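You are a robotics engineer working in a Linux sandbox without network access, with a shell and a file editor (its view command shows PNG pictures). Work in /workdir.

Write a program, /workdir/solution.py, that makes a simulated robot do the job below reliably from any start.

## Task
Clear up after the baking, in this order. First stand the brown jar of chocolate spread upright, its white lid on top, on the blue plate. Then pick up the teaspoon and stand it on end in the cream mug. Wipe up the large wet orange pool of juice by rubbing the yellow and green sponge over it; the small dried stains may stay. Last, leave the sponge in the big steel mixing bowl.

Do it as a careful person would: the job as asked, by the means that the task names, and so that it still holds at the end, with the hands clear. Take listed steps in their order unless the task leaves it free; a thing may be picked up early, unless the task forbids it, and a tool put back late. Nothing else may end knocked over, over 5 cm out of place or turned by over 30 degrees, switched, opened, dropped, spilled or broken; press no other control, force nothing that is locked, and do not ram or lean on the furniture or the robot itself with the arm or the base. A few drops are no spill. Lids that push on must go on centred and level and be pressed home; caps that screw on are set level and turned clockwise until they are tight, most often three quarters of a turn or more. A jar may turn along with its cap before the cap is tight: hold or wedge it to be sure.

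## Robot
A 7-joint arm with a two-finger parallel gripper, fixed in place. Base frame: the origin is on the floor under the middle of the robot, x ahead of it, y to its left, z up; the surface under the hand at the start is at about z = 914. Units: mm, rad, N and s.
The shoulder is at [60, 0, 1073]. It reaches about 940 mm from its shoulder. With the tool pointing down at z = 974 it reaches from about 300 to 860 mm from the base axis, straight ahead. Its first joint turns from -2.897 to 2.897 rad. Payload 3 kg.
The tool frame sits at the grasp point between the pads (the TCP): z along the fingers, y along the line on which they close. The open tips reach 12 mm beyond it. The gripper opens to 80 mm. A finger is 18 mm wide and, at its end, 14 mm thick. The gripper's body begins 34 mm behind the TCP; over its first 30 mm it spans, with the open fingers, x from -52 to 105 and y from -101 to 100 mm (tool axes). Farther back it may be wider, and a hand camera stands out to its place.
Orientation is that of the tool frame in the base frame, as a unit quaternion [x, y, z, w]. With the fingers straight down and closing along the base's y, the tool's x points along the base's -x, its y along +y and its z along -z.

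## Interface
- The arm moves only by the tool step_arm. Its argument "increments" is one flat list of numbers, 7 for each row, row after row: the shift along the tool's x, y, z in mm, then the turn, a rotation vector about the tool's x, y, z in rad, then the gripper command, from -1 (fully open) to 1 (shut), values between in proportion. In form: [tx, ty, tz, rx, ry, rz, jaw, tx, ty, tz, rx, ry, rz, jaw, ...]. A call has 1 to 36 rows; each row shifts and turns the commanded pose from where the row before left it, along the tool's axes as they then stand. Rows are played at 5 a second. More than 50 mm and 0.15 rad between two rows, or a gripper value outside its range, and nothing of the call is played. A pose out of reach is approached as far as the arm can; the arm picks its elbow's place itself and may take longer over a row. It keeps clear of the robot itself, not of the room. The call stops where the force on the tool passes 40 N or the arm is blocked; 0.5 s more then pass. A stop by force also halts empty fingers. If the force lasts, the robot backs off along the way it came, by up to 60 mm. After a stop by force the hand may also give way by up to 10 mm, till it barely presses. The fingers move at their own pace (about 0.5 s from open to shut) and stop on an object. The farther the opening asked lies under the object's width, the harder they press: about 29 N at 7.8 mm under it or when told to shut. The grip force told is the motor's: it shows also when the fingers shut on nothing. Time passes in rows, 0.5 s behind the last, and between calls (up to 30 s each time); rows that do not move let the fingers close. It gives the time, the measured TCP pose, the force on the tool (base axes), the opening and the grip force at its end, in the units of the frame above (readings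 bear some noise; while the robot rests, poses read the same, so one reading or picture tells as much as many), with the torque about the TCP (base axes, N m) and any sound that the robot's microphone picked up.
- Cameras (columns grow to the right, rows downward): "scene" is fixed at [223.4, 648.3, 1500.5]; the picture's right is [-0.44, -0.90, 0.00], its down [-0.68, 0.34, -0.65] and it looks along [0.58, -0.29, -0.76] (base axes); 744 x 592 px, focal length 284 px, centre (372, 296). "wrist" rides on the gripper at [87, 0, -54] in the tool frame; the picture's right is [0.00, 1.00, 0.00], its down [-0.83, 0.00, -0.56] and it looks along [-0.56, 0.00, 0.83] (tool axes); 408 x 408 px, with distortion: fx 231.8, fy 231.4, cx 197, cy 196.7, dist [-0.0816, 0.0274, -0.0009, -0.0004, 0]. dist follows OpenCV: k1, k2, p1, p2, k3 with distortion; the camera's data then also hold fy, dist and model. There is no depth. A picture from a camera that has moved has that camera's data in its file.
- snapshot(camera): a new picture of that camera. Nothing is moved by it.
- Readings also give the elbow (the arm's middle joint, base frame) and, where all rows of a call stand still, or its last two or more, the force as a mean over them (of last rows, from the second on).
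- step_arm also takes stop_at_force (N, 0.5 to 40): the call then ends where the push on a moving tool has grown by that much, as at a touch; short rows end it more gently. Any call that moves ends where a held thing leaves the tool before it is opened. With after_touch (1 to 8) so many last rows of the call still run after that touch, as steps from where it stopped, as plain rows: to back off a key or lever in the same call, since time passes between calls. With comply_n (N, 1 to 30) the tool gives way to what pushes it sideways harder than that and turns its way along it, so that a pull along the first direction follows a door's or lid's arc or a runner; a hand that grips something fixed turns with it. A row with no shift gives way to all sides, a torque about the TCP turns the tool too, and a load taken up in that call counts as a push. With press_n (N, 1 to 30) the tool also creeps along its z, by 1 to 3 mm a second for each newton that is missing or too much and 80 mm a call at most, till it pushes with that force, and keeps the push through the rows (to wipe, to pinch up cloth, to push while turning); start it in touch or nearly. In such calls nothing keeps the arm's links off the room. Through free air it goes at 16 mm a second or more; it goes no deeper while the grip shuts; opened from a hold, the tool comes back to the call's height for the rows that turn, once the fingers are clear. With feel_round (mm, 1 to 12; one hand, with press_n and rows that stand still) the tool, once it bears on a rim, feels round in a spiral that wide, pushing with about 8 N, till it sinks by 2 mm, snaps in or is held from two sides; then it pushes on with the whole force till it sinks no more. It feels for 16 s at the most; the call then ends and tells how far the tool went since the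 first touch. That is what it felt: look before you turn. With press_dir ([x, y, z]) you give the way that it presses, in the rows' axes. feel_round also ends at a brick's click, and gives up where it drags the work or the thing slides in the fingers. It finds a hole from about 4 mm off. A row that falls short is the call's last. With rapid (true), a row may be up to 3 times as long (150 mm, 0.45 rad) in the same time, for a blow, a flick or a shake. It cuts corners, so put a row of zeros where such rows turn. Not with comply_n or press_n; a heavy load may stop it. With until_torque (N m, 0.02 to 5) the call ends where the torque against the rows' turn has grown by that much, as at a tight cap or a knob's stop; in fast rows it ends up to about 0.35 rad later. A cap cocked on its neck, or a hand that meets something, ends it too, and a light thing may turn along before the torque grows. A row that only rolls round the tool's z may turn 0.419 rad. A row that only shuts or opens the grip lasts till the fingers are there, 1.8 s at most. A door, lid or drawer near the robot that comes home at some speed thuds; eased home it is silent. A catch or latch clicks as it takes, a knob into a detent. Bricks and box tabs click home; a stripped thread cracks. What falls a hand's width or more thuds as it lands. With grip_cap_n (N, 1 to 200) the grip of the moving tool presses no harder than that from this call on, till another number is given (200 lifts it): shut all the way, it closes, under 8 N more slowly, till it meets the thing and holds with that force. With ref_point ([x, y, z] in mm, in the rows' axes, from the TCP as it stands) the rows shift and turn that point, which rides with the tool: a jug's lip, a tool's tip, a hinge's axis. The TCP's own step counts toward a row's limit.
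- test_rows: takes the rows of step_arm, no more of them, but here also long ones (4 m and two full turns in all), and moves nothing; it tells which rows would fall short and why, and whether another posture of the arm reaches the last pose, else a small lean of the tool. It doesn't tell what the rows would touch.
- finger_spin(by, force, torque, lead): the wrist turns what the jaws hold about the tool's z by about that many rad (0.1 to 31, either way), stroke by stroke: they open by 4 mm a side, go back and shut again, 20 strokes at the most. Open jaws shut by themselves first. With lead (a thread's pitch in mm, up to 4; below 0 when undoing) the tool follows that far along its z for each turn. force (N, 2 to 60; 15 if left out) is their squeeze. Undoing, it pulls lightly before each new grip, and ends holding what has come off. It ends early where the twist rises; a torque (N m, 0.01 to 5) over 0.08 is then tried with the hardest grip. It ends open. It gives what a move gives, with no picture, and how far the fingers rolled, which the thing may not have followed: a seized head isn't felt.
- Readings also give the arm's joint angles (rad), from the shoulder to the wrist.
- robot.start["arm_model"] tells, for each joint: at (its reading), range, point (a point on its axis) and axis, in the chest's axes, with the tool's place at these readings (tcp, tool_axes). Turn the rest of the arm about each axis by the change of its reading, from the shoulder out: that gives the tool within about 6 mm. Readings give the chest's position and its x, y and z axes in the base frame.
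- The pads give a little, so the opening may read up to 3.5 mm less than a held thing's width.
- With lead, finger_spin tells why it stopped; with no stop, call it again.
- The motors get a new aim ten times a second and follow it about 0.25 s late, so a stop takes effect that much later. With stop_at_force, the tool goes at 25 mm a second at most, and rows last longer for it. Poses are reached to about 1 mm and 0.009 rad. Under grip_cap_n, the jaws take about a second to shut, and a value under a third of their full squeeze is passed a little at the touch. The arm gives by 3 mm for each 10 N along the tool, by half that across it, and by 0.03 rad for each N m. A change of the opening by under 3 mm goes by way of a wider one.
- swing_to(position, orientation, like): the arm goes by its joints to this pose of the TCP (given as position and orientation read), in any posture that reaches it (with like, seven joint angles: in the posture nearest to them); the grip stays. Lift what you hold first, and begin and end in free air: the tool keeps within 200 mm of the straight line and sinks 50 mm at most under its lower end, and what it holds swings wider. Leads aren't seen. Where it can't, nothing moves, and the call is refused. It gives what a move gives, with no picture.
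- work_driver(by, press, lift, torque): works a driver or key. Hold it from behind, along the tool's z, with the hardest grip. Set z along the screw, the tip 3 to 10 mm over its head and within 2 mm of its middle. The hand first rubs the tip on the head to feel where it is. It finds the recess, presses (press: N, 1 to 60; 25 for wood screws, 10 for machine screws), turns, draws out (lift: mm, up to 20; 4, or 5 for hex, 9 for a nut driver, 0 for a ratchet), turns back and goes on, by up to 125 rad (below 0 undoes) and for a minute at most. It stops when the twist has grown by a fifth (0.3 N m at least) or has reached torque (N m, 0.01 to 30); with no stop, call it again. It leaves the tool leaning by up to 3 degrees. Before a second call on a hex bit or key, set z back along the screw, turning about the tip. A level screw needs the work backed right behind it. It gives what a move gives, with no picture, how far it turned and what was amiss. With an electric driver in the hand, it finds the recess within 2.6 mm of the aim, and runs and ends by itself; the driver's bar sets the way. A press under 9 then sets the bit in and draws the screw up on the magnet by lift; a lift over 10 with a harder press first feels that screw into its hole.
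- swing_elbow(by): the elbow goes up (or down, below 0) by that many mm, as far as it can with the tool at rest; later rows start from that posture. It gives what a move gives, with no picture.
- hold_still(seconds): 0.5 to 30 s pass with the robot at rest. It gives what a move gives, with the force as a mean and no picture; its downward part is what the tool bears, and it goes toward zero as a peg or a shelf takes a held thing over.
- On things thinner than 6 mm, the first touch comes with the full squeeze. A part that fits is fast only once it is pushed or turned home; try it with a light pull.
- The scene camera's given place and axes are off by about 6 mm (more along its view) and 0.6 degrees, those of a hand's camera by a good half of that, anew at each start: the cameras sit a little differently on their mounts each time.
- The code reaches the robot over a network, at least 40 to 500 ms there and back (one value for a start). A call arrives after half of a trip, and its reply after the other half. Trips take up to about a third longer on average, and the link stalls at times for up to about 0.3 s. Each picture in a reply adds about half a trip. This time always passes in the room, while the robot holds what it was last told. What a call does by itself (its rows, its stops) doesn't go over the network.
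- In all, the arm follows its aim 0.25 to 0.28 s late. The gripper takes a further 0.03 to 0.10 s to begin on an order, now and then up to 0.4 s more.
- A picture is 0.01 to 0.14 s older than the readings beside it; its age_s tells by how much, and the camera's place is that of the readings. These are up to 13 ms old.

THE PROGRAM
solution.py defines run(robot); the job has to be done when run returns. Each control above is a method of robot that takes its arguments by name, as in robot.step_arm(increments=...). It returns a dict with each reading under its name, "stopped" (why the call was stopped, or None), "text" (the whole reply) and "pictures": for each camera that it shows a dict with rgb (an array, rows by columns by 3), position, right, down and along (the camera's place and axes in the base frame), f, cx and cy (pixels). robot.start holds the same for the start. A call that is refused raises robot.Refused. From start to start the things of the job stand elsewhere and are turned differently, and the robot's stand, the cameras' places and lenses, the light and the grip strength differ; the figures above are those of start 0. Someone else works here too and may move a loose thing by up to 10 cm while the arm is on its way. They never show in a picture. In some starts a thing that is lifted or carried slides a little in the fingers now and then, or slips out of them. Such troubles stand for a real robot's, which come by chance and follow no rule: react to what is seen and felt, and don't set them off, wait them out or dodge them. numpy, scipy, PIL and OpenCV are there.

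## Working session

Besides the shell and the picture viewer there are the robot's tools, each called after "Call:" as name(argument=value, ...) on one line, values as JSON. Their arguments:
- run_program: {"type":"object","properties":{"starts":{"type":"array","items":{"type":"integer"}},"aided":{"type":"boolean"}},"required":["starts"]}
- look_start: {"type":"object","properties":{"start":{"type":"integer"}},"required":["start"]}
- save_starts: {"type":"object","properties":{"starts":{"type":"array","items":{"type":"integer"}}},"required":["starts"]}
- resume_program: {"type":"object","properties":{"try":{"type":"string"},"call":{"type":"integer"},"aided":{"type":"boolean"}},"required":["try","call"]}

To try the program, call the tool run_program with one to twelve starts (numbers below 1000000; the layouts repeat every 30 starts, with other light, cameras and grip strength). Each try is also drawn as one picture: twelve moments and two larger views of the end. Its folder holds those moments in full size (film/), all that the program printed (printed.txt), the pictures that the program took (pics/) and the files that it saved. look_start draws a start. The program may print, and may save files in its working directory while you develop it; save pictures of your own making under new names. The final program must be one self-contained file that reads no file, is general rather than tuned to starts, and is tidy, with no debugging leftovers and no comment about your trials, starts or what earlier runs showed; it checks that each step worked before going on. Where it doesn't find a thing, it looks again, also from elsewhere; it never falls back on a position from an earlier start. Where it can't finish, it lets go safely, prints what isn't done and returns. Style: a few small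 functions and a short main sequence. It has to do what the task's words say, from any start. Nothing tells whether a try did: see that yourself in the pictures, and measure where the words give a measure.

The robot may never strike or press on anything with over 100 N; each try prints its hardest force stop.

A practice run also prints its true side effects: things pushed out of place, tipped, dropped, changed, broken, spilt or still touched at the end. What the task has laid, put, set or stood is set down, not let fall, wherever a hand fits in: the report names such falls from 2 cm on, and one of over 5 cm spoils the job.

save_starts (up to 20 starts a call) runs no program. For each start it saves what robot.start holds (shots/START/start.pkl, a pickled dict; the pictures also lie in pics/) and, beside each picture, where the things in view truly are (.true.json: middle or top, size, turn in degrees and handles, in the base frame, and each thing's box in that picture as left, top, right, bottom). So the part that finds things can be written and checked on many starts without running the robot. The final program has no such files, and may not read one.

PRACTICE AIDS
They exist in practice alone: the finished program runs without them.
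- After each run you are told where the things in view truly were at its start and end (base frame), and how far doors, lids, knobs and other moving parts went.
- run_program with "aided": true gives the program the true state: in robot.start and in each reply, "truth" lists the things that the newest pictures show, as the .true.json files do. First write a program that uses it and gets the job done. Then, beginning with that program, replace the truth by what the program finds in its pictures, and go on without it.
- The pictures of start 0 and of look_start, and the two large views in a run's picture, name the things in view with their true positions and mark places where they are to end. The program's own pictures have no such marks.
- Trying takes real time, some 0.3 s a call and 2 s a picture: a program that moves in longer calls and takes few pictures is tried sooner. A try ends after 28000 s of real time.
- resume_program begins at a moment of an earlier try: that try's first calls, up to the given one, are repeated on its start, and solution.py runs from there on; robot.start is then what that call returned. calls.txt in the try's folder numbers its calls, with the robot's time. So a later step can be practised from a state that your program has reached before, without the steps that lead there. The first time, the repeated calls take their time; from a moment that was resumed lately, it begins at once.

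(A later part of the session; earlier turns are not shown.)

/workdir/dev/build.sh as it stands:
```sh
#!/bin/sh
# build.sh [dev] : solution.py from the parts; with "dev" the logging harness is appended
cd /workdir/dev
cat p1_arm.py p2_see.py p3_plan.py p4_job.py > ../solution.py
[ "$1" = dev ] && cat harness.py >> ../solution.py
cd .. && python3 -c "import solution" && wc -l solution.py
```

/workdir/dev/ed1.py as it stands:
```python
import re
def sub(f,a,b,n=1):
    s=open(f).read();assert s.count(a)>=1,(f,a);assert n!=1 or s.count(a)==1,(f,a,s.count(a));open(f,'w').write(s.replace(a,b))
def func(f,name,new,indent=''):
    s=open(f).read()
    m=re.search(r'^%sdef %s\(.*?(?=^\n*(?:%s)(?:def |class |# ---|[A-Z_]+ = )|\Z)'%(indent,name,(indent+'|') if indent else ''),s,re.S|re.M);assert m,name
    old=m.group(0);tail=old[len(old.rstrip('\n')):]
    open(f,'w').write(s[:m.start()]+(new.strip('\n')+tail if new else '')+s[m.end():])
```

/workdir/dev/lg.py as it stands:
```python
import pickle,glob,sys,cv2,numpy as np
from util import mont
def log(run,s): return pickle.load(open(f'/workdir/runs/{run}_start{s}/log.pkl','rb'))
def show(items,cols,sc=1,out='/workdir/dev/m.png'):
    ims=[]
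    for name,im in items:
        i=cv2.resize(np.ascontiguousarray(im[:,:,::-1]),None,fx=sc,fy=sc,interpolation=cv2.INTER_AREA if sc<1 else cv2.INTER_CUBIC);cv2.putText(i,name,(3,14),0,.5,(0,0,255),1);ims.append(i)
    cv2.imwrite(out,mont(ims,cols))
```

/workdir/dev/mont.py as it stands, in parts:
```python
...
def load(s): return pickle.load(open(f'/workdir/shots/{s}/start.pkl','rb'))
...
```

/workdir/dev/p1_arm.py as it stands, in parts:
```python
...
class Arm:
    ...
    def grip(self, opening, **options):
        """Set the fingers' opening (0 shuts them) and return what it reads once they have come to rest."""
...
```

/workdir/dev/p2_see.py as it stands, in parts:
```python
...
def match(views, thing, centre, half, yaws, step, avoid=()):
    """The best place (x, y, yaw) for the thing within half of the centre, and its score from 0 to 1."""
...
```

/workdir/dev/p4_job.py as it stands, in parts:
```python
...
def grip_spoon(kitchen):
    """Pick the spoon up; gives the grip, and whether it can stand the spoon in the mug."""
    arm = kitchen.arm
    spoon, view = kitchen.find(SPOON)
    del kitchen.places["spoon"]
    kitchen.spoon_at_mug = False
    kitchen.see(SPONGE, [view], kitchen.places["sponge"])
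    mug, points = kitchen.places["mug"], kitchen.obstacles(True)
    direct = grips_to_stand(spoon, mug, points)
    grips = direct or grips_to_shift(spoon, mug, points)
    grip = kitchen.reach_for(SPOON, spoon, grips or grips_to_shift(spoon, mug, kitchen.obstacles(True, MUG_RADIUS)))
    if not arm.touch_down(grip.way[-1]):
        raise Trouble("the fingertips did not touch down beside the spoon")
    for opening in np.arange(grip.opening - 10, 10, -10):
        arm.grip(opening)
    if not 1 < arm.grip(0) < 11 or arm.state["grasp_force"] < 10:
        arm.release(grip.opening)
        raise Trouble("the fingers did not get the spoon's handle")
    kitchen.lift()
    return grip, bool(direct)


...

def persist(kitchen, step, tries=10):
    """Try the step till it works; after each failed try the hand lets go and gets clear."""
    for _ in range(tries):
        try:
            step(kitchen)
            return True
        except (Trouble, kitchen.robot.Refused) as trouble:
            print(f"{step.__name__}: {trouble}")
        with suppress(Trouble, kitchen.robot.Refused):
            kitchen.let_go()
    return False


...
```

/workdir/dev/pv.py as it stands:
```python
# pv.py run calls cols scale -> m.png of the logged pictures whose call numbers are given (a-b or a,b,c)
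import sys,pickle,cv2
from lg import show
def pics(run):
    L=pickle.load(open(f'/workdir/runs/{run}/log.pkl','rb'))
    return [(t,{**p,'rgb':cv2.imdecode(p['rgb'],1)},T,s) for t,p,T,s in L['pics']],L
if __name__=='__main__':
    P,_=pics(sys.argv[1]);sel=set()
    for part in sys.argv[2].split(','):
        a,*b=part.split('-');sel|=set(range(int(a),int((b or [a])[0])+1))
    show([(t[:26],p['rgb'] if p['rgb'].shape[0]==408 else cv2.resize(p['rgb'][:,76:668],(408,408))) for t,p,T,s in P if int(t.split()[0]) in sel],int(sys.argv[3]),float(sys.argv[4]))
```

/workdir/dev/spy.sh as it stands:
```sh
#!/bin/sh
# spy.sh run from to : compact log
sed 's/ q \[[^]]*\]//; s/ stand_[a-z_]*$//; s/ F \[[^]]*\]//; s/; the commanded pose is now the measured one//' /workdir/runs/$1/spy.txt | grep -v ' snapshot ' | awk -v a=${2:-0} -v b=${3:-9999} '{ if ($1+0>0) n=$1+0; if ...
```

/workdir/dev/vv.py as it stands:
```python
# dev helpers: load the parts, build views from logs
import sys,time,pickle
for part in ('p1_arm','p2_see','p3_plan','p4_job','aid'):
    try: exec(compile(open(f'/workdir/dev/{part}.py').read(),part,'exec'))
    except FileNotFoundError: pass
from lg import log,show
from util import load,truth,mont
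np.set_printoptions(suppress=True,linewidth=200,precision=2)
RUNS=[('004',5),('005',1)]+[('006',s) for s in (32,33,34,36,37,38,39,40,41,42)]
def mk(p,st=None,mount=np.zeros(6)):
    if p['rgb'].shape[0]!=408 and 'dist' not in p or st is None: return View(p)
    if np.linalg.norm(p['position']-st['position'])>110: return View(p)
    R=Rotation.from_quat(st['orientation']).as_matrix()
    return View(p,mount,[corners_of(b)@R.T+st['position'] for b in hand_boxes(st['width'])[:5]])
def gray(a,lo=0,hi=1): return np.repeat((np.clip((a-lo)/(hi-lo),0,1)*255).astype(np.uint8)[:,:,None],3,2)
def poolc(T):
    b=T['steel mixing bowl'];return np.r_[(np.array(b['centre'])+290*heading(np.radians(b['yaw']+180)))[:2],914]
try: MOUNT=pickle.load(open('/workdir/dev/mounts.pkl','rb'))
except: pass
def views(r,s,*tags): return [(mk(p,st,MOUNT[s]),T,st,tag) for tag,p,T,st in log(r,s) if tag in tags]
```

Call:
run_program(starts=[325,331,341,342,343,344,345,346,347,348,349,355], aided=true)

```text
start 325: the program ran to its end; ended at 359 s after 157 calls; force stops 0; side effects: none; picture: runs/026_start325/film.png
truly, at the start (base frame, mm): choc spread jar middle [470.0, -270.0, 973.0], turned -90.0 degrees; side plate middle [440.0, -736.0, 924.0], turned 65.0 degrees; teaspoon middle [619.0, -91.0, 921.0], turned -162.0 degrees; mug middle [870.0, -127.0, 961.0], turned -82.0 degrees; sponge middle [627.0, 50.0, 930.0]; steel mixing bowl middle [470.0, -270.0, 976.0], turned -90.0 degrees; lid middle [470.0, -270.0, 1021.0], turned -90.0 degrees
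truly, at the end (base frame, mm): choc spread jar middle [439.0, -736.0, 975.0], turned -119.0 degrees; side plate middle [440.0, -736.0, 924.0], turned 65.0 degrees; teaspoon middle [889.0, -113.0, 985.0], turned 174.0 degrees; mug middle [870.0, -127.0, 961.0], turned -82.0 degrees; sponge middle [468.0, -268.0, 934.0]; steel mixing bowl middle [470.0, -270.0, 976.0], turned -90.0 degrees; side plate middle [710.0, -310.0, 924.0], turned -90.0 degrees
truly, parts that move: coffee drawer slides from 0 (shut) to 380 (open) mm: 0 at the start, 0 to 0 on the way, 0 at the end; utensil drawer slides from 0 (shut) to 380 (open) mm: 0 at the start, 0 to 0 on the way, 0 at the end; degreaser trigger turns from 0 (shut) to 22 (open) degrees: -0 at the start, -0 to -0 on the way, -0 at the end
All done.
t 358.1 calls 157

start 331: the program ran to its end; ended at 323 s after 161 calls; force stops 0; side effects: none; picture: runs/026_start331/film.png
truly, at the start (base frame, mm): choc spread jar middle [488.0, 177.0, 973.0], turned -45.0 degrees; side plate middle [718.0, -66.0, 924.0], turned -52.0 degrees; teaspoon middle [422.0, 390.0, 921.0], turned -163.0 degrees; mug middle [549.0, 543.0, 961.0], turned 111.0 degrees; sponge middle [378.0, 566.0, 930.0]; steel mixing bowl middle [488.0, 177.0, 976.0], turned -45.0 degrees; lid middle [488.0, 177.0, 1021.0], turned -45.0 degrees
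truly, at the end (base frame, mm): choc spread jar middle [716.0, -67.0, 975.0], turned -73.0 degrees; side plate middle [718.0, -66.0, 924.0], turned -52.0 degrees; teaspoon middle [574.0, 539.0, 985.0], turned -133.0 degrees; mug middle [549.0, 543.0, 961.0], turned 111.0 degrees; sponge middle [489.0, 178.0, 934.0]; steel mixing bowl middle [488.0, 177.0, 976.0], turned -45.0 degrees; side plate middle [686.0, 318.0, 924.0], turned -45.0 degrees; lid middle [716.0, -67.0, 1024.0], turned -73.0 degrees
truly, parts that move: coffee drawer slides from 0 (shut) to 380 (open) mm: 0 at the start, 0 to 0 on the way, 0 at the end; degreaser trigger turns from 0 (shut) to 22 (open) degrees: -0 at the start, -0 to -0 on the way, -0 at the end
All done.
t 322.9 calls 161

start 341: the program ran to its end; ended at 413 s after 261 calls; force stops 0; side effects: none; picture: runs/026_start341/film.png
truly, at the start (base frame, mm): choc spread jar middle [488.0, 177.0, 973.0], turned -45.0 degrees; side plate middle [663.0, -63.0, 924.0], turned 81.0 degrees; teaspoon middle [307.0, 535.0, 921.0], turned -131.0 degrees; mug middle [676.0, 566.0, 961.0], turned 16.0 degrees; sponge middle [426.0, 393.0, 930.0]; steel mixing bowl middle [488.0, 177.0, 976.0], turned -45.0 degrees
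truly, at the end (base frame, mm): choc spread jar middle [663.0, -65.0, 975.0], turned -78.0 degrees; side plate middle [663.0, -63.0, 924.0], turned 81.0 degrees; teaspoon middle [681.0, 570.0, 986.0], turned -156.0 degrees; mug middle [676.0, 567.0, 961.0], turned 16.0 degrees; sponge middle [489.0, 176.0, 934.0]; steel mixing bowl middle [488.0, 176.0, 976.0], turned -45.0 degrees; lid middle [663.0, -65.0, 1024.0], turned -78.0 degrees; side plate middle [686.0, 318.0, 924.0], turned -45.0 degrees
truly, parts that move: utensil drawer slides from 0 (shut) to 380 (open) mm: 0 at the start, 0 to 0 on the way, 0 at the end; coffee drawer slides from 0 (shut) to 380 (open) mm: 0 at the start, 0 to 0 on the way, 0 at the end; degreaser trigger turns from 0 (shut) to 22 (open) degrees: -0 at the start, -0 to -0 on the way, -0 at the end
stand_jar_on_plate: the arm stopped on its way (stopped in row 6: the held thing left the tool; the commanded pose is now the measured one)
stand_spoon_in_mug: the spoon is no longer under the hand
stand_spoon_in_mug: the arm stopped on its way (stopped in row 12: the held thing left the tool; the commanded pose is now the measured one)
stand_spoon_in_mug: the arm stopped on its way (stopped in row 1: the held thing left the tool; the commanded pose is now the measured one)
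stand_spoon_in_mug: the arm stopped on its way (stopped in row 1: the held thing left the tool; the commanded pose is now the measured one)
All done.
t 413.0 calls 261

start 342: the program ran to its end; ended at 264 s after 163 calls; force stops 0; side effects: none; picture: runs/026_start342/film.png
truly, at the start (base frame, mm): choc spread jar middle [417.0, 177.0, 973.0], turned -45.0 degrees; side plate middle [611.0, -55.0, 924.0], turned 54.0 degrees; teaspoon middle [359.0, 398.0, 921.0], turned -99.0 degrees; mug middle [599.0, 599.0, 961.0], turned -112.0 degrees; sponge middle [251.0, 517.0, 930.0]; steel mixing bowl middle [417.0, 177.0, 976.0], turned -45.0 degrees; lid middle [417.0, 177.0, 1021.0], turned -45.0 degrees; side plate middle [615.0, 318.0, 924.0], turned -45.0 degrees
truly, at the end (base frame, mm): choc spread jar middle [610.0, -52.0, 975.0], turned -77.0 degrees; side plate middle [611.0, -55.0, 924.0], turned 54.0 degrees; mug middle [599.0, 599.0, 961.0], turned -112.0 degrees; sponge middle [418.0, 176.0, 934.0]; steel mixing bowl middle [417.0, 177.0, 976.0], turned -45.0 degrees; lid middle [610.0, -52.0, 1024.0], turned -77.0 degrees; side plate middle [615.0, 318.0, 924.0], turned -45.0 degrees
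truly, parts that move: coffee drawer slides from 0 (shut) to 380 (open) mm: 0 at the start, 0 to 0 on the way, 0 at the end; utensil drawer slides from 0 (shut) to 380 (open) mm: 0 at the start, 0 to 0 on the way, 0 at the end; degreaser trigger turns from 0 (shut) to 22 (open) degrees: -0 at the start, -0 to -0 on the way, -0 at the end
stand_spoon_in_mug: the spoon is no longer under the hand
All done.
t 263.6 calls 163

start 343: the program ran to its end; ended at 299 s after 153 calls; force stops 0; side effects: none; picture: runs/026_start343/film.png
truly, at the start (base frame, mm): choc spread jar middle [488.0, 177.0, 973.0], turned -45.0 degrees; side plate middle [629.0, -70.0, 924.0], turned 135.0 degrees; teaspoon middle [499.0, 470.0, 921.0], turned -68.0 degrees; mug middle [637.0, 501.0, 961.0], turned -131.0 degrees; sponge middle [459.0, 624.0, 930.0]; steel mixing bowl middle [488.0, 177.0, 976.0], turned -45.0 degrees; lid middle [488.0, 177.0, 1021.0], turned -45.0 degrees
truly, at the end (base frame, mm): choc spread jar middle [629.0, -71.0, 975.0], turned -74.0 degrees; side plate middle [629.0, -70.0, 924.0], turned 135.0 degrees; teaspoon middle [665.0, 527.0, 984.0], turned -138.0 degrees; mug middle [637.0, 501.0, 961.0], turned -131.0 degrees; sponge middle [492.0, 173.0, 934.0]; steel mixing bowl middle [488.0, 177.0, 976.0], turned -45.0 degrees; lid middle [629.0, -71.0, 1024.0], turned -74.0 degrees; side plate middle [686.0, 318.0, 924.0], turned -45.0 degrees
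truly, parts that move: coffee drawer slides from 0 (shut) to 380 (open) mm: 0 at the start, 0 to 0 on the way, 0 at the end; degreaser trigger turns from 0 (shut) to 22 (open) degrees: -0 at the start, -0 to -0 on the way, -0 at the end
All done.
t 298.5 calls 153

start 344: the program ran to its end; ended at 270 s after 149 calls; force stops 0; side effects: none; picture: runs/026_start344/film.png
truly, at the start (base frame, mm): choc spread jar middle [470.0, -220.0, 973.0], turned -90.0 degrees; side plate middle [446.0, -556.0, 924.0], turned 179.0 degrees; teaspoon middle [583.0, 0.0, 921.0], turned -102.0 degrees; mug middle [856.0, -36.0, 961.0], turned 20.0 degrees; sponge middle [693.0, 97.0, 930.0]; steel mixing bowl middle [470.0, -220.0, 976.0], turned -90.0 degrees; lid middle [470.0, -220.0, 1021.0], turned -90.0 degrees
truly, at the end (base frame, mm): choc spread jar middle [448.0, -558.0, 975.0], turned -117.0 degrees; side plate middle [446.0, -556.0, 924.0], turned 179.0 degrees; teaspoon middle [861.0, -52.0, 986.0], turned 158.0 degrees; mug middle [856.0, -36.0, 961.0], turned 20.0 degrees; sponge middle [474.0, -222.0, 934.0]; steel mixing bowl middle [470.0, -220.0, 976.0], turned -90.0 degrees; side plate middle [710.0, -260.0, 924.0], turned -90.0 degrees; lid middle [448.0, -558.0, 1024.0], turned -117.0 degrees
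truly, parts that move: coffee drawer slides from 0 (shut) to 380 (open) mm: 0 at the start, 0 to 0 on the way, 0 at the end; degreaser trigger turns from 0 (shut) to 22 (open) degrees: -0 at the start, -0 to -0 on the way, -0 at the end; utensil drawer slides from 0 (shut) to 380 (open) mm: 0 at the start, 0 to 0 on the way, 0 at the end
All done.
t 269.9 calls 149

start 345: the program ran to its end; ended at 282 s after 162 calls; force stops 0; side effects: none; picture: runs/026_start345/film.png
truly, at the start (base frame, mm): choc spread jar middle [523.0, 212.0, 973.0], turned -45.0 degrees; side plate middle [701.0, -59.0, 924.0], turned 33.0 degrees; teaspoon middle [537.0, 438.0, 921.0], turned -50.0 degrees; mug middle [635.0, 587.0, 961.0], turned 25.0 degrees; sponge middle [460.0, 576.0, 930.0]; steel mixing bowl middle [523.0, 212.0, 976.0], turned -45.0 degrees; can lid middle [276.0, 757.0, 1024.0], turned -45.0 degrees; pod jar lid middle [177.0, 799.0, 1028.0], turned 17.0 degrees; coffee pod middle [290.0, 651.0, 936.0], turned -45.0 degrees; food can middle [276.0, 757.0, 968.0], turned -45.0 degrees; coffee pod middle [343.0, 704.0, 936.0], turned -5.0 degrees
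truly, at the end (base frame, mm): choc spread jar middle [703.0, -58.0, 975.0], turned -75.0 degrees; side plate middle [701.0, -59.0, 924.0], turned 33.0 degrees; teaspoon middle [635.0, 594.0, 985.0], turned -133.0 degrees; mug middle [635.0, 587.0, 961.0], turned 25.0 degrees; sponge middle [522.0, 212.0, 934.0]; steel mixing bowl middle [523.0, 212.0, 976.0], turned -45.0 degrees; lid middle [703.0, -58.0, 1024.0], turned -75.0 degrees; side plate middle [721.0, 354.0, 924.0], turned -45.0 degrees
truly, parts that move: coffee drawer slides from 0 (shut) to 380 (open) mm: 0 at the start, 0 to 0 on the way, 0 at the end; degreaser trigger turns from 0 (shut) to 22 (open) degrees: -0 at the start, -0 to -0 on the way, -0 at the end
All done.
t 282.2 calls 162

start 346: the program ran to its end; ended at 348 s after 204 calls; force stops 0; side effects: none; picture: runs/026_start346/film.png
truly, at the start (base frame, mm): choc spread jar middle [417.0, 318.0, 973.0], turned -45.0 degrees; side plate middle [637.0, 16.0, 924.0], turned -45.0 degrees; teaspoon middle [321.0, 559.0, 921.0], turned 152.0 degrees; mug middle [595.0, 721.0, 961.0], turned 66.0 degrees; sponge middle [320.0, 706.0, 930.0]; steel mixing bowl middle [417.0, 318.0, 976.0], turned -45.0 degrees; lid middle [417.0, 318.0, 1021.0], turned -45.0 degrees
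truly, at the end (base frame, mm): side plate middle [637.0, 16.0, 924.0], turned -45.0 degrees; teaspoon middle [603.0, 721.0, 985.0], turned -128.0 degrees; mug middle [595.0, 721.0, 961.0], turned 66.0 degrees; sponge middle [419.0, 322.0, 934.0]; steel mixing bowl middle [417.0, 318.0, 976.0], turned -45.0 degrees; side plate middle [615.0, 460.0, 924.0], turned -45.0 degrees
truly, parts that move: coffee drawer slides from 0 (shut) to 380 (open) mm: 0 at the start, 0 to 0 on the way, 0 at the end; degreaser trigger turns from 0 (shut) to 22 (open) degrees: -0 at the start, -0 to -0 on the way, -0 at the end; utensil drawer slides from 0 (shut) to 380 (open) mm: 0 at the start, 0 to 0 on the way, 0 at the end
stand_spoon_in_mug: the arm stopped in a swing (the held thing left the tool; the commanded pose is now the measured one)
stand_spoon_in_mug: the arm stopped on its way (stopped in row 7: the held thing left the tool; the commanded pose is now the measured one)
All done.
t 347.5 calls 204

start 347: the program ran to its end; ended at 240 s after 133 calls; force stops 0; side effects: none; picture: runs/026_start347/film.png
truly, at the start (base frame, mm): choc spread jar middle [470.0, -220.0, 973.0], turned -90.0 degrees; side plate middle [468.0, -533.0, 924.0], turned 15.0 degrees; teaspoon middle [582.0, 0.0, 921.0], turned -94.0 degrees; mug middle [829.0, 83.0, 961.0], turned -175.0 degrees; sponge middle [675.0, 126.0, 930.0]; steel mixing bowl middle [470.0, -220.0, 976.0], turned -90.0 degrees; can lid middle [680.0, 340.0, 1024.0], turned -90.0 degrees; coffee pod middle [615.0, 255.0, 936.0], turned -90.0 degrees; pod jar lid middle [640.0, 440.0, 1028.0], turned -28.0 degrees; food can middle [680.0, 340.0, 968.0], turned -90.0 degrees;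 coffee pod middle [690.0, 255.0, 936.0], turned -50.0 degrees; pod jar middle [640.0, 440.0, 975.0], turned -28.0 degrees
truly, at the end (base frame, mm): choc spread jar middle [469.0, -535.0, 975.0], turned -114.0 degrees; side plate middle [468.0, -533.0, 924.0], turned 15.0 degrees; teaspoon middle [869.0, 93.0, 986.0], turned -162.0 degrees; mug middle [829.0, 83.0, 961.0], turned -175.0 degrees; sponge middle [469.0, -218.0, 934.0]; steel mixing bowl middle [470.0, -220.0, 976.0], turned -90.0 degrees; lid middle [469.0, -535.0, 1024.0], turned -114.0 degrees; side plate middle [710.0, -260.0, 924.0], turned -90.0 degrees
truly, parts that move: coffee drawer slides from 0 (shut) to 380 (open) mm: 0 at the start, 0 to 0 on the way, 0 at the end; utensil drawer slides from 0 (shut) to 380 (open) mm: 0 at the start, 0 to 0 on the way, 0 at the end; degreaser trigger turns from 0 (shut) to 22 (open) degrees: -0 at the start, -0 to -0 on the way, -0 at the end
All done.
t 239.4 calls 133

start 348: the program ran to its end; ended at 1078 s after 710 calls; force stops 0; side effects: spoon is still touched; top sponge was laid on the spill, not wiped over it; picture: runs/026_start348/film.png
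truly, at the start (base frame, mm): choc spread jar middle [453.0, 212.0, 973.0], turned -45.0 degrees; side plate middle [669.0, -45.0, 924.0], turned -158.0 degrees; teaspoon middle [450.0, 489.0, 921.0], turned -151.0 degrees; mug middle [534.0, 644.0, 961.0], turned -17.0 degrees; sponge middle [312.0, 544.0, 930.0]; steel mixing bowl middle [453.0, 212.0, 976.0], turned -45.0 degrees; lid middle [453.0, 212.0, 1021.0], turned -45.0 degrees
truly, at the end (base frame, mm): choc spread jar middle [669.0, -46.0, 975.0], turned -82.0 degrees; side plate middle [669.0, -45.0, 924.0], turned -158.0 degrees; teaspoon middle [327.0, -242.0, 1200.0], turned 151.0 degrees; mug middle [534.0, 644.0, 961.0], turned -17.0 degrees; sponge middle [312.0, 544.0, 930.0]; steel mixing bowl middle [453.0, 212.0, 976.0], turned -45.0 degrees; lid middle [669.0, -46.0, 1024.0], turned -82.0 degrees
truly, parts that move: coffee drawer slides from 0 (shut) to 380 (open) mm: 0 at the start, 0 to 0 on the way, 0 at the end; utensil drawer slides from 0 (shut) to 380 (open) mm: 0 at the start, 0 to 0 on the way, 0 at the end; degreaser trigger turns from 0 (shut) to 22 (open) degrees: -0 at the start, -0 to -0 on the way, -0 at the end
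stand_jar_on_plate: the arm stopped on its way (stopped in row 6: the held thing left the tool; the commanded pose is now the measured one)
stand_spoon_in_mug: the spoon is no longer under the hand
stand_spoon_in_mug: the arm stopped in a swing (the held thing left the tool; the commanded pose is now the measured one)
stand_spoon_in_mug: the arm stopped in a swing (the held thing left the tool; the commanded pose is now the measured one)
stand_spoon_in_mug: the arm stopped on its way (stopped in row 1: the held thing left the tool; the commanded pose is now the measured one)
stand_spoon_in_mug: the arm stopped on its way (stopped in row 7: the held thing left the tool; the commanded pose is now the measured one)
stand_spoon_in_mug: the arm stopped on its way (stopped in row 5: the held thing left the tool; the commanded pose is now the measured one)
stand_spoon_in_mug: the spoon is nowhere to be seen
stand_spoon_in_mug: the spoon is nowhere to be seen
stand_spoon_in_mug: the spoon is nowhere to be seen
stand_spoon_in_mug: the spoon is nowhere to be seen
Not done: stand spoon in mug, wipe pool, leave sponge in bowl
t 1077.8 calls 710

start 349: the program ran to its end; ended at 384 s after 231 calls; force stops 0; side effects: none; picture: runs/026_start349/film.png
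truly, at the start (base frame, mm): choc spread jar middle [523.0, 212.0, 973.0], turned -45.0 degrees; side plate middle [742.0, -31.0, 924.0], turned -153.0 degrees; teaspoon middle [430.0, 560.0, 921.0], turned 6.0 degrees; mug middle [595.0, 608.0, 961.0], turned -159.0 degrees; sponge middle [224.0, 541.0, 930.0]; steel mixing bowl middle [523.0, 212.0, 976.0], turned -45.0 degrees; lid middle [523.0, 212.0, 1021.0], turned -45.0 degrees
truly, at the end (base frame, mm): choc spread jar middle [743.0, -31.0, 975.0], turned -80.0 degrees; side plate middle [742.0, -31.0, 924.0], turned -153.0 degrees; teaspoon middle [628.0, 631.0, 986.0], turned -131.0 degrees; mug middle [595.0, 608.0, 961.0], turned -159.0 degrees; sponge middle [526.0, 216.0, 934.0]; steel mixing bowl middle [523.0, 212.0, 976.0], turned -45.0 degrees; lid middle [743.0, -31.0, 1024.0], turned -80.0 degrees; side plate middle [721.0, 354.0, 924.0], turned -45.0 degrees
truly, parts that move: coffee drawer slides from 0 (shut) to 380 (open) mm: 0 at the start, 0 to 0 on the way, 0 at the end; utensil drawer slides from 0 (shut) to 380 (open) mm: 0 at the start, 0 to 0 on the way, 0 at the end; degreaser trigger turns from 0 (shut) to 22 (open) degrees: -0 at the start, -0 to -0 on the way, -0 at the end
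stand_jar_on_plate: the arm stopped on its way (stopped in row 6: the held thing left the tool; the commanded pose is now the measured one)
stand_jar_on_plate: the arm stopped on its way (stopped in row 6: the held thing left the tool; the commanded pose is now the measured one)
stand_spoon_in_mug: the arm stopped on its way (stopped in row 3: the held thing left the tool; the commanded pose is now the measured one)
All done.
t 383.8 calls 231

start 355: the program ran to its end; ended at 266 s after 161 calls; force stops 0; side effects: none; picture: runs/026_start355/film.png
truly, at the start (base frame, mm): choc spread jar middle [470.0, -270.0, 973.0], turned -90.0 degrees; side plate middle [440.0, -736.0, 924.0], turned 65.0 degrees; teaspoon middle [619.0, -91.0, 921.0], turned -162.0 degrees; mug middle [870.0, -127.0, 961.0], turned -82.0 degrees; sponge middle [627.0, 50.0, 930.0]; steel mixing bowl middle [470.0, -270.0, 976.0], turned -90.0 degrees; can lid middle [680.0, 290.0, 1024.0], turned -90.0 degrees; pod jar lid middle [640.0, 390.0, 1028.0], turned -28.0 degrees; coffee pod middle [615.0, 205.0, 936.0], turned -90.0 degrees; food can middle [680.0, 290.0, 968.0], turned -90.0 degrees; coffee pod middle [690.0, 205.0, 936.0], turned -50.0 degrees; pod jar middle [640.0, 390.0, 975.0], turned -28.0 degrees
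truly, at the end (base frame, mm): choc spread jar middle [439.0, -735.0, 975.0], turned -119.0 degrees; side plate middle [440.0, -736.0, 924.0], turned 65.0 degrees; teaspoon middle [842.0, -104.0, 987.0], turned -16.0 degrees; mug middle [870.0, -127.0, 961.0], turned -82.0 degrees; sponge middle [471.0, -270.0, 934.0]; steel mixing bowl middle [470.0, -270.0, 976.0], turned -90.0 degrees; side plate middle [710.0, -310.0, 924.0], turned -90.0 degrees
truly, parts that move: coffee drawer slides from 0 (shut) to 380 (open) mm: 0 at the start, 0 to 0 on the way, 0 at the end; utensil drawer slides from 0 (shut) to 380 (open) mm: 0 at the start, 0 to 0 on the way, 0 at the end; degreaser trigger turns from 0 (shut) to 22 (open) degrees: -0 at the start, -0 to -0 on the way, -0 at the end
stand_spoon_in_mug: the arm stopped on its way (stopped in row 12: the held thing left the tool; the commanded pose is now the measured one)
stand_spoon_in_mug: the spoon's handle is not seen over the mug
All done.
t 266.0 calls 161
```

```bash
cd /workdir; grep -n TROUBLE runs/026_start348/spy.txt | cut -c1-90 | head -9; sh dev/spy.sh 026_start348 0 400 | grep -v "sweep" | awk '/TROUBLE/{n++} n>=6 && n<=7' | grep -v "feel reach_for" | cut -c1-150 | head -60
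```

```text
28:   # TROUBLE the arm stopped on its way (stopped in row 6: the held thing left the tool
106:   # TROUBLE the spoon is no longer under the hand
147:   # TROUBLE the arm stopped in a swing (the held thing left the tool; the commanded p
184:   # TROUBLE the arm stopped in a swing (the held thing left the tool; the commanded p
226:   # TROUBLE the arm stopped on its way (stopped in row 1: the held thing left the too
266:   # TROUBLE the arm stopped on its way (stopped in row 7: the held thing left the too
342:   # TROUBLE the arm stopped on its way (stopped in row 5: the held thing left the too
466:   # TROUBLE the spoon is nowhere to be seen
592:   # TROUBLE the spoon is nowhere to be seen
   # TROUBLE the arm stopped on its way (stopped in row 7: the held thing left the tool)
202 step_ 335.5 [441, 519, 1015] w 30.2 0.1 @ grip release let_go
203 step_ 336.5 [440, 519, 1038] w 30.2 0.1 @ move retrace let_go
   # locate spoon n=5 [444.68 508.81   5.13] score 0.55 err 4
216 step_ 357.3 [415, 474, 1210] w 30.2 0.0 @ move travel find grip_spoon
   # locate spoon n=1 [447.18 511.31   5.1 ] score 0.68 err 4
   # locate sponge n=1 [313.5 544.    0.7] score 0.94 err 2
   # grips_to_stand 0 
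   # grips_to_shift 6 (array([447.18, 511.31, 929.12,   5.1 ,  -0.3 ]), 21, 36.0)
218 step_ 361.1 [416, 474, 1209] w 36.0 0.1 @ grip reach_for grip_spoon
219 step_ 362.6 [366, 405, 1197] w 36.0 0.0 @ move travel reach_for grip_spoon
220 swing 365.0 [366, 409, 1199] w 36.0 0.1 @ swing travel reach_for grip_spoon
221 step_ 368.3 [451, 508, 1037] w 36.0 0.1 @ move travel reach_for grip_spoon
   # locate spoon n=1 [448.68 508.81   5.1 ] score 0.69 err 7
   # match spoon off [-3.   1.5] score 0.57
227 step_ 377.0 [448, 511, 934] w 36.0 0.1 @ feel touch_down grip_spoon
228 step_ 378.8 [448, 512, 928] w 36.0 0.1 TOUCH @ feel touch_down grip_spoon
229 step_ 380.4 [448, 513, 928] w 26.1 0.0 @ grip grip_spoon
230 step_ 381.9 [448, 512, 928] w 16.0 0.0 @ grip grip_spoon
231 step_ 383.3 [447, 512, 928] w 5.3 45.3 @ grip grip_spoon
232 step_ 384.6 [447, 512, 928] w 5.3 45.2 @ grip grip_spoon
233 step_ 386.8 [448, 511, 1039] w 5.3 44.8 @ move retrace lift grip_spoon
   # way_to_lay_spoon [ 94.14 523.81 929.12   5.05  -0.3 ]
234 step_ 393.8 [96, 524, 1043] w 5.0 45.3 @ move travel shift_spoon
235 step_ 395.9 [94, 525, 1008] w 5.0 44.9 @ feel shift_spoon
236 step_ 397.8 [95, 524, 978] w 5.0 45.0 @ feel shift_spoon
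237 step_ 399.6 [94, 523, 954] w 5.0 44.9 @ feel shift_spoon
238 step_ 404.4 [93, 524, 929] w 5.0 45.1 TOUCH @ feel shift_spoon
239 step_ 405.3 [93, 524, 931] w 5.0 45.4 @ move release shift_spoon
240 step_ 406.9 [93, 524, 931] w 35.8 0.0 @ grip release shift_spoon
241 step_ 408.8 [95, 525, 1038] w 35.8 0.0 @ move retrace shift_spoon
242 step_ 411.6 [94, 521, 1214] w 35.8 0.0 @ move travel find grip_spoon
   # locate spoon n=1 [ 93.14 523.31   5.03] score 0.73 err 6
   # locate sponge n=1 [311.   543.     0.67] score 0.92 err 1
   # grips_to_stand 6 (array([ 80.03, 563.21, 929.93,   5.03,   0.55]), 23, 36.0)
244 step_ 414.7 [92, 524, 1213] w 35.8 0.2 @ grip reach_for grip_spoon
245 step_ 418.4 [80, 563, 1039] w 35.8 0.0 @ move travel reach_for grip_spoon
   # locate spoon n=1 [ 90.64 525.81   5.  ] score 0.74 err 4
   # match spoon off [0. 0.] score 0.70
251 step_ 427.2 [78, 564, 935] w 35.8 0.1 @ feel touch_down grip_spoon
252 step_ 429.0 [80, 562, 929] w 35.8 0.1 TOUCH @ feel touch_down grip_spoon
253 step_ 430.3 [80, 563, 930] w 26.0 0.1 @ grip grip_spoon
254 step_ 431.7 [80, 562, 929] w 15.9 0.1 @ grip grip_spoon
255 step_ 433.3 [79, 562, 930] w 6.3 44.8 @ grip grip_spoon
256 step_ 434.6 [79, 561, 930] w 6.3 45.0 @ grip grip_spoon
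257 step_ 436.8 [79, 562, 1038] w 6.3 44.8 @ move retrace lift grip_spoon
258 step_ 441.9 [347, 587, 1215] w 6.3 45.0 @ move travel find lower_spoon
   # locate mug n=1 [519.64 649.31   0.  ] score 0.63 err 4
   # fit_held_spoon side 0 tip [84.13 -5.89 73.46] was [90.81  0.   66.16] true [87.73 -6.32 63.89] score 0.66
   # spoon_stands merit 9.1 [ 509.5   645.18 1032.3     4.1    -0.94]
260 step_ 444.7 [497, 620, 1173] w 0.0 34.7 stopped in row 5: the held thing left the tool @ move lower_spoon
   # TROUBLE the arm stopped on its way (stopped in row 5: the held thing left the tool)
261 step_ 446.0 [497, 619, 1173] w 29.9 0.0 @ grip release let_go
262 step_ 447.8 [434, 529, 1211] w 29.9 0.0 @ move travel find spoon_in_mug
   # locate mug n=1 [519.64 650.81   0.  ] score 0.71 err 4
264 step_ 449.8 [352, 585, 1212] w 29.9 0.0 @ move travel find spoon_in_mug
   # locate mug n=1 [519.64 650.81   0.  ] score 0.48 err 4
   # handle_score score 0.11
   # locate spoon n=5 [568.62 636.48   3.63] score 0.38 err 499
   # locate spoon n=5 [524.93 610.33   0.19] score 0.34 err 457
```

View /workdir/runs/026_start348/film.png

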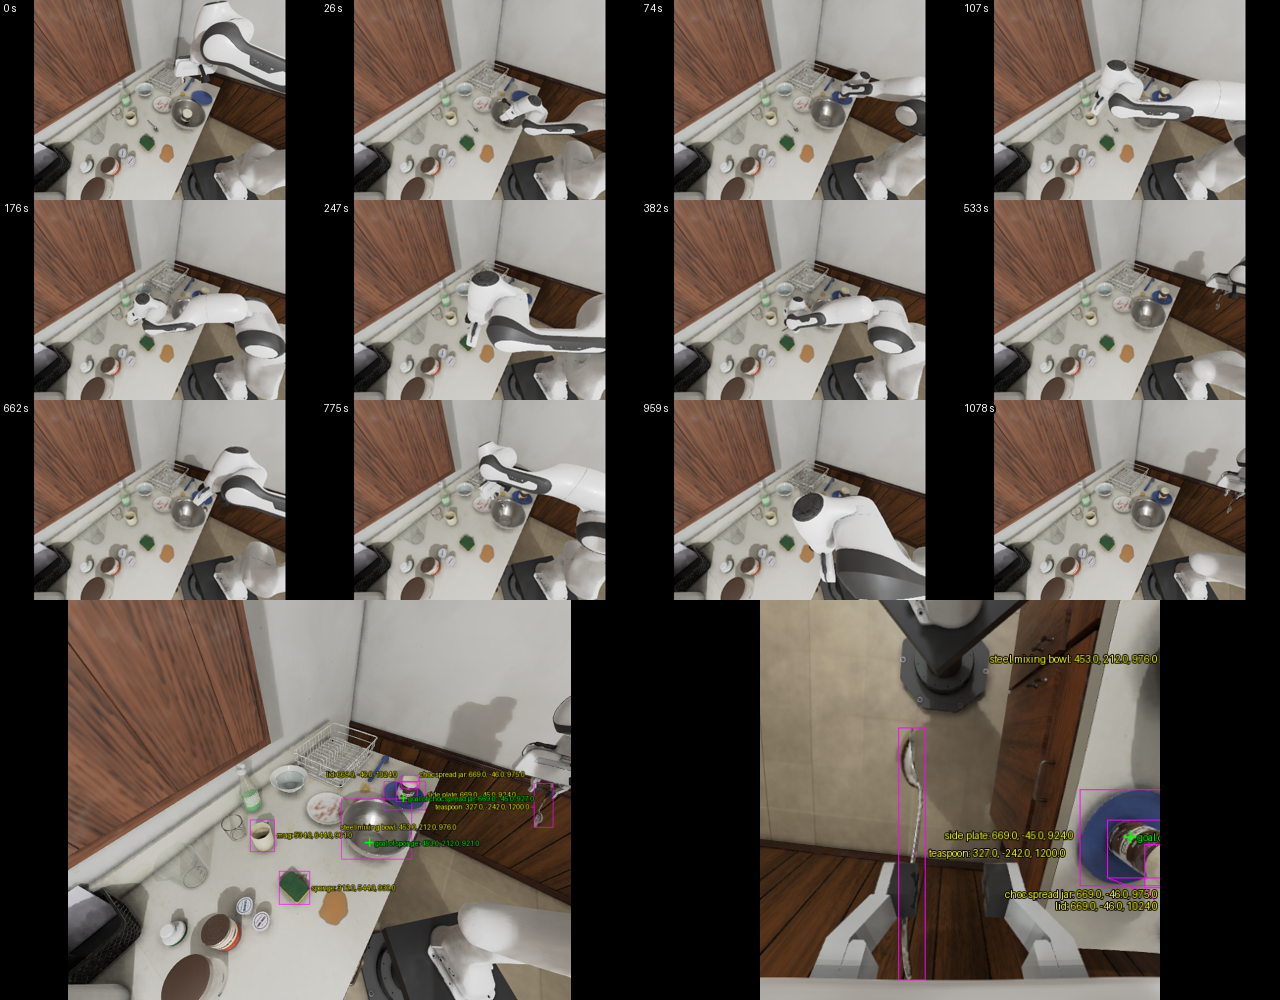

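```bash
cd /workdir && python3 - <<'E'
import glob,re
R=[]
for f in sorted(glob.glob('runs/0[12][0-9]_start*/spy.txt')):
    if f[5:8]<'013': continue
    F=[];slips=[];jar=0;prev=None;rolled=0;grips=0;cur=None
    for l in open(f):
        m=re.match(r'(\d+) (\w+) [\d.]+ \[.*?\] F \[.*?\] w ([\d.]+) ([\d.]+) (.*)@ (.*)',l)
        if not m: continue
        w,g,who=float(m[3]),float(m[4]),m[6]
        if 'left the tool' in m[5]:
            if 'jar' in who: jar+=1
            elif 'spoon' in who: slips.append(f'{prev:.1f}')
        if 'spoon' in who and 'lift' in who and w>1: F.append(g);grips+=1
        if 'spoon' in who and prev and 4.5<prev<9 and 1<w<3 and 'grip grip' not in who: rolled+=1
        prev=w
    if F: R.append((round(max(F)),f[5:17].replace('_start','/'),grips,jar,rolled,slips))
R.sort()
print('no slips:',' '.join(f'{r[0]}{"r"*r[4]}' for r in R if not r[5] and not r[3]))
for r in R:
    if r[5] or r[3]: print(r[0],r[1],'grips',r[2],'jar',r[3],'roll',r[4],*r[5])
E
```

```text
no slips: 20 21 22 22 22r 22 24 25 26 26 26 26 26 27 27 27 27r 29 29 30 30 30 30 30 31 31 31 32 33 33 33 33 34 34 34 34 34 34 35 35 35 35 36 36 36 36 36 37 37 37 37 38 38 38 38 38 39 40 40 40 42 42 42 44 44
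21 014/133 grips 1 jar 1 roll 0 7.6
21 025/339 grips 3 jar 0 roll 0 5.2
22 013/127 grips 2 jar 2 roll 0
23 023/262 grips 3 jar 1 roll 0 6.3
23 024/323 grips 2 jar 0 roll 0 7.1 7.1
23 026/346 grips 3 jar 0 roll 0 7.4 7.1
26 014/139 grips 4 jar 0 roll 0 7.0
27 025/336 grips 2 jar 0 roll 0 5.6
31 014/136 grips 4 jar 0 roll 0 6.7 0.0
31 015/136 grips 4 jar 0 roll 0 6.7 7.2
32 023/288 grips 3 jar 0 roll 0 1.9 0.0
32 025/340 grips 3 jar 0 roll 0 6.3
34 024/320 grips 2 jar 1 roll 1 0.0
34 025/334 grips 5 jar 1 roll 1 6.7 6.6 7.0 0.0 0.2
35 015/140 grips 2 jar 0 roll 0 6.7
35 016/144 grips 2 jar 0 roll 1 7.5
36 014/140 grips 2 jar 0 roll 0 7.5
38 014/132 grips 4 jar 0 roll 1 7.4 7.0
38 015/132 grips 2 jar 0 roll 0 6.9
40 016/141 grips 1 jar 2 roll 0
42 024/330 grips 2 jar 0 roll 0 7.6
42 026/341 grips 2 jar 1 roll 0 6.8 0.0 0.0
43 026/355 grips 2 jar 0 roll 0 6.8
45 026/348 grips 4 jar 1 roll 0 6.4 1.9 0.0 6.0 6.3
45 026/349 grips 2 jar 2 roll 1 0.0 1.6
```

```bash
cd /workdir/dev && python3 - <<'E'
from vv import *
L=pickle.load(open('/workdir/runs/026_start348/log.pkl','rb'))
for t,p,T,s in L['pics']:
    n=int(t.split()[0])
    if n in (259,263,265,267,300,400,700) or n in(301,401,701):
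        R=Rotation.from_quat(s['orientation']).as_matrix();x=T['teaspoon'];c=np.array(x['centre']);d=c-x['handles'][0];d/=np.linalg.norm(d)
        print(n,s['width'],'centre',R.T@(c-s['position']),'axis',R.T@d,'handle',R.T@(np.array(x['handles'][0])-s['position']))
E
python3 pv.py 026_start348 259,263,265 3 1.0; cd ..; grep -B3 -A1 "left the tool" runs/026_start341/spy.txt runs/026_start349/spy.txt -h | grep -v "TROUBLE\|#" | sed 's/ q \[[^]]*\]//' | grep spoon | cut -c1-150
```

```text
259 6.3 centre [28.37 -1.48 27.1 ] axis [ 0.85 -0.07  0.53] handle [12.24 -0.16 17.1 ]
263 29.9 centre [ 25.61 -21.73  32.65] axis [ 0.85 -0.12  0.52] handle [  9.32 -19.5   22.62]
265 29.9 centre [ 26.29 -22.13  32.53] axis [ 0.86 -0.15  0.48] handle [  8.97 -19.02  22.87]
267 29.9 centre [ 26.1  -23.05  32.23] axis [ 0.86 -0.14  0.48] handle [  9.22 -20.32  22.81]
301 29.9 centre [ 21.94 -20.28  37.38] axis [ 0.75 -0.11  0.66] handle [  7.52 -18.06  24.69]
400 29.9 centre [ 14.25 -20.38  40.52] axis [ 0.61 -0.08  0.79] handle [  2.75 -18.87  25.6 ]
701 29.9 centre [  4.85 -21.49  39.53] axis [ 0.44 -0.13  0.89] handle [ -3.35 -19.06  22.77]
106 step_ 156.7 [363, 523, 929] F [0.2, -0.6, -0.1] w 6.8 41.8 @ grip grip_spoon stand_spoon_in_mug
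107 step_ 157.9 [363, 523, 929] F [0.1, 0.6, -0.3] w 6.8 41.8 @ grip grip_spoon stand_spoon_in_mug
108 step_ 159.9 [364, 522, 1039] F [-0.6, -0.7, -0.7] w 6.8 42.0 @ move retrace lift grip_spoon stand_spoon_in_mug
109 step_ 162.8 [345, 457, 1167] F [1.5, -3.4, 3.7] w 0.0 32.3 stopped in row 12: the held thing left the tool; the commanded pose is now the measured
137 step_ 201.5 [347, 501, 926] F [-0.5, 0.5, -0.8] w 7.8 42.1 @ grip grip_spoon stand_spoon_in_mug
138 step_ 203.5 [347, 500, 1037] F [0.3, -0.4, -0.2] w 0.0 32.6 @ move retrace lift grip_spoon stand_spoon_in_mug
139 step_ 205.1 [347, 500, 1037] F [-0.8, -1.0, 1.3] w 0.0 31.8 stopped in row 1: the held thing left the tool; the commanded pose is now the measured
166 step_ 243.2 [354, 516, 929] F [-0.6, 0.1, -0.3] w 16.1 0.1 @ grip grip_spoon stand_spoon_in_mug
167 step_ 244.4 [354, 516, 929] F [0.0, -0.8, 1.2] w 1.7 41.9 @ grip grip_spoon stand_spoon_in_mug
168 step_ 246.4 [355, 517, 1040] F [-0.1, -0.5, -0.3] w 0.0 32.7 @ move retrace lift grip_spoon stand_spoon_in_mug
169 step_ 247.2 [355, 517, 1040] F [-0.8, -0.2, -0.6] w 0.0 32.7 stopped in row 1: the held thing left the tool; the commanded pose is now the measure
105 step_ 154.1 [390, 556, 929] F [-0.4, -0.8, -0.3] w 7.3 44.4 @ grip grip_spoon stand_spoon_in_mug
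106 step_ 155.3 [390, 556, 929] F [-0.2, 0.4, 0.3] w 7.3 45.2 @ grip grip_spoon stand_spoon_in_mug
107 step_ 157.3 [389, 557, 1039] F [0.2, 0.5, -0.7] w 0.0 34.4 @ move retrace lift grip_spoon stand_spoon_in_mug
108 step_ 158.4 [390, 555, 1082] F [-1.5, -1.3, 2.4] w 0.0 34.6 stopped in row 3: the held thing left the tool; the commanded pose is now the measured
144 step_ 217.1 [56, 574, 1009] F [-0.5, 0.0, -0.7] w 1.6 44.7 @ feel shift_spoon stand_spoon_in_mug
145 step_ 218.9 [56, 574, 979] F [-0.3, 0.1, -0.2] w 1.6 45.1 @ feel shift_spoon stand_spoon_in_mug
146 step_ 220.5 [56, 573, 954] F [0.1, -0.6, 0.2] w 1.6 0.1 @ feel shift_spoon stand_spoon_in_mug
147 step_ 221.7 [55, 574, 952] F [0.0, 0.0, -0.4] w 0.1 34.7 stopped in row 3: the held thing left the tool; the commanded pose is now the measured on
148 step_ 223.1 [55, 574, 952] F [0.5, -0.5, -0.1] w 35.9 0.0 @ grip release shift_spoon stand_spoon_in_mug
```

View /workdir/dev/m.png

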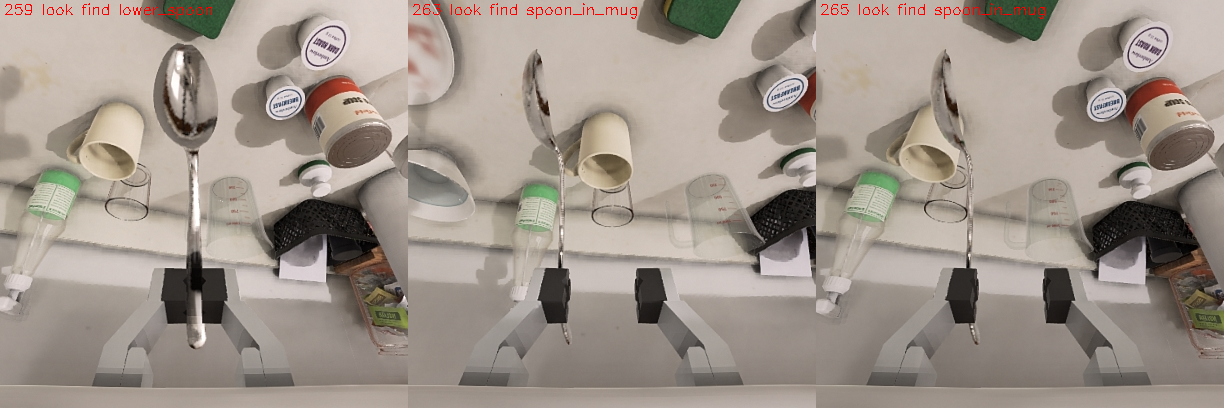

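```bash
cd /workdir && for s in 349 355 341 346 347 345; do echo $s spoon $(grep "lift grip_spoon" runs/026_start$s/spy.txt | head -1 | sed 's/.* w //; s/ q.*//') sponge $(grep "@ rub wipe_pool" runs/026_start$s/spy.txt | head -1 | sed 's/.* w //; s/ q.*//'); done;  for s in 275 35; do echo $s spoon $(grep "lift grip_spoon" runs/023_start$s/spy.txt | head -1 | sed 's/.* w //; s/ q.*//') sponge $(grep "@ rub wipe_pool" runs/023_start$s/spy.txt | head -1 | sed 's/.* w //; s/ q.*//'); done
```

```text
349 spoon 0.0 34.4 sponge 41.8 6.8
355 spoon 6.8 42.6 sponge 42.4 6.7
341 spoon 6.8 42.0 sponge 41.0 6.9
346 spoon 6.7 22.8 sponge 34.2 10.0
347 spoon 6.6 40.0 sponge 41.7 6.7
345 spoon 1.9 26.7 sponge 34.8 8.6
275 spoon 7.1 39.5 sponge 41.7 6.6
35 spoon 7.4 35.0 sponge 35.5 8.9
```

```bash
cd /workdir/dev && python3 - <<'E'
from ed1 import *
sub('p4_job.py','''    if not 1 < arm.grip(0) < 11 or arm.state["grasp_force"] < 10:''','''    if not 1 < arm.grip(0, grip_cap_n=22) < 11 or arm.state["grasp_force"] < 7:''')
sub('p4_job.py','tries=10','tries=15')
E
cd ..; sh dev/build.sh dev
```

```text
1231 solution.py
```

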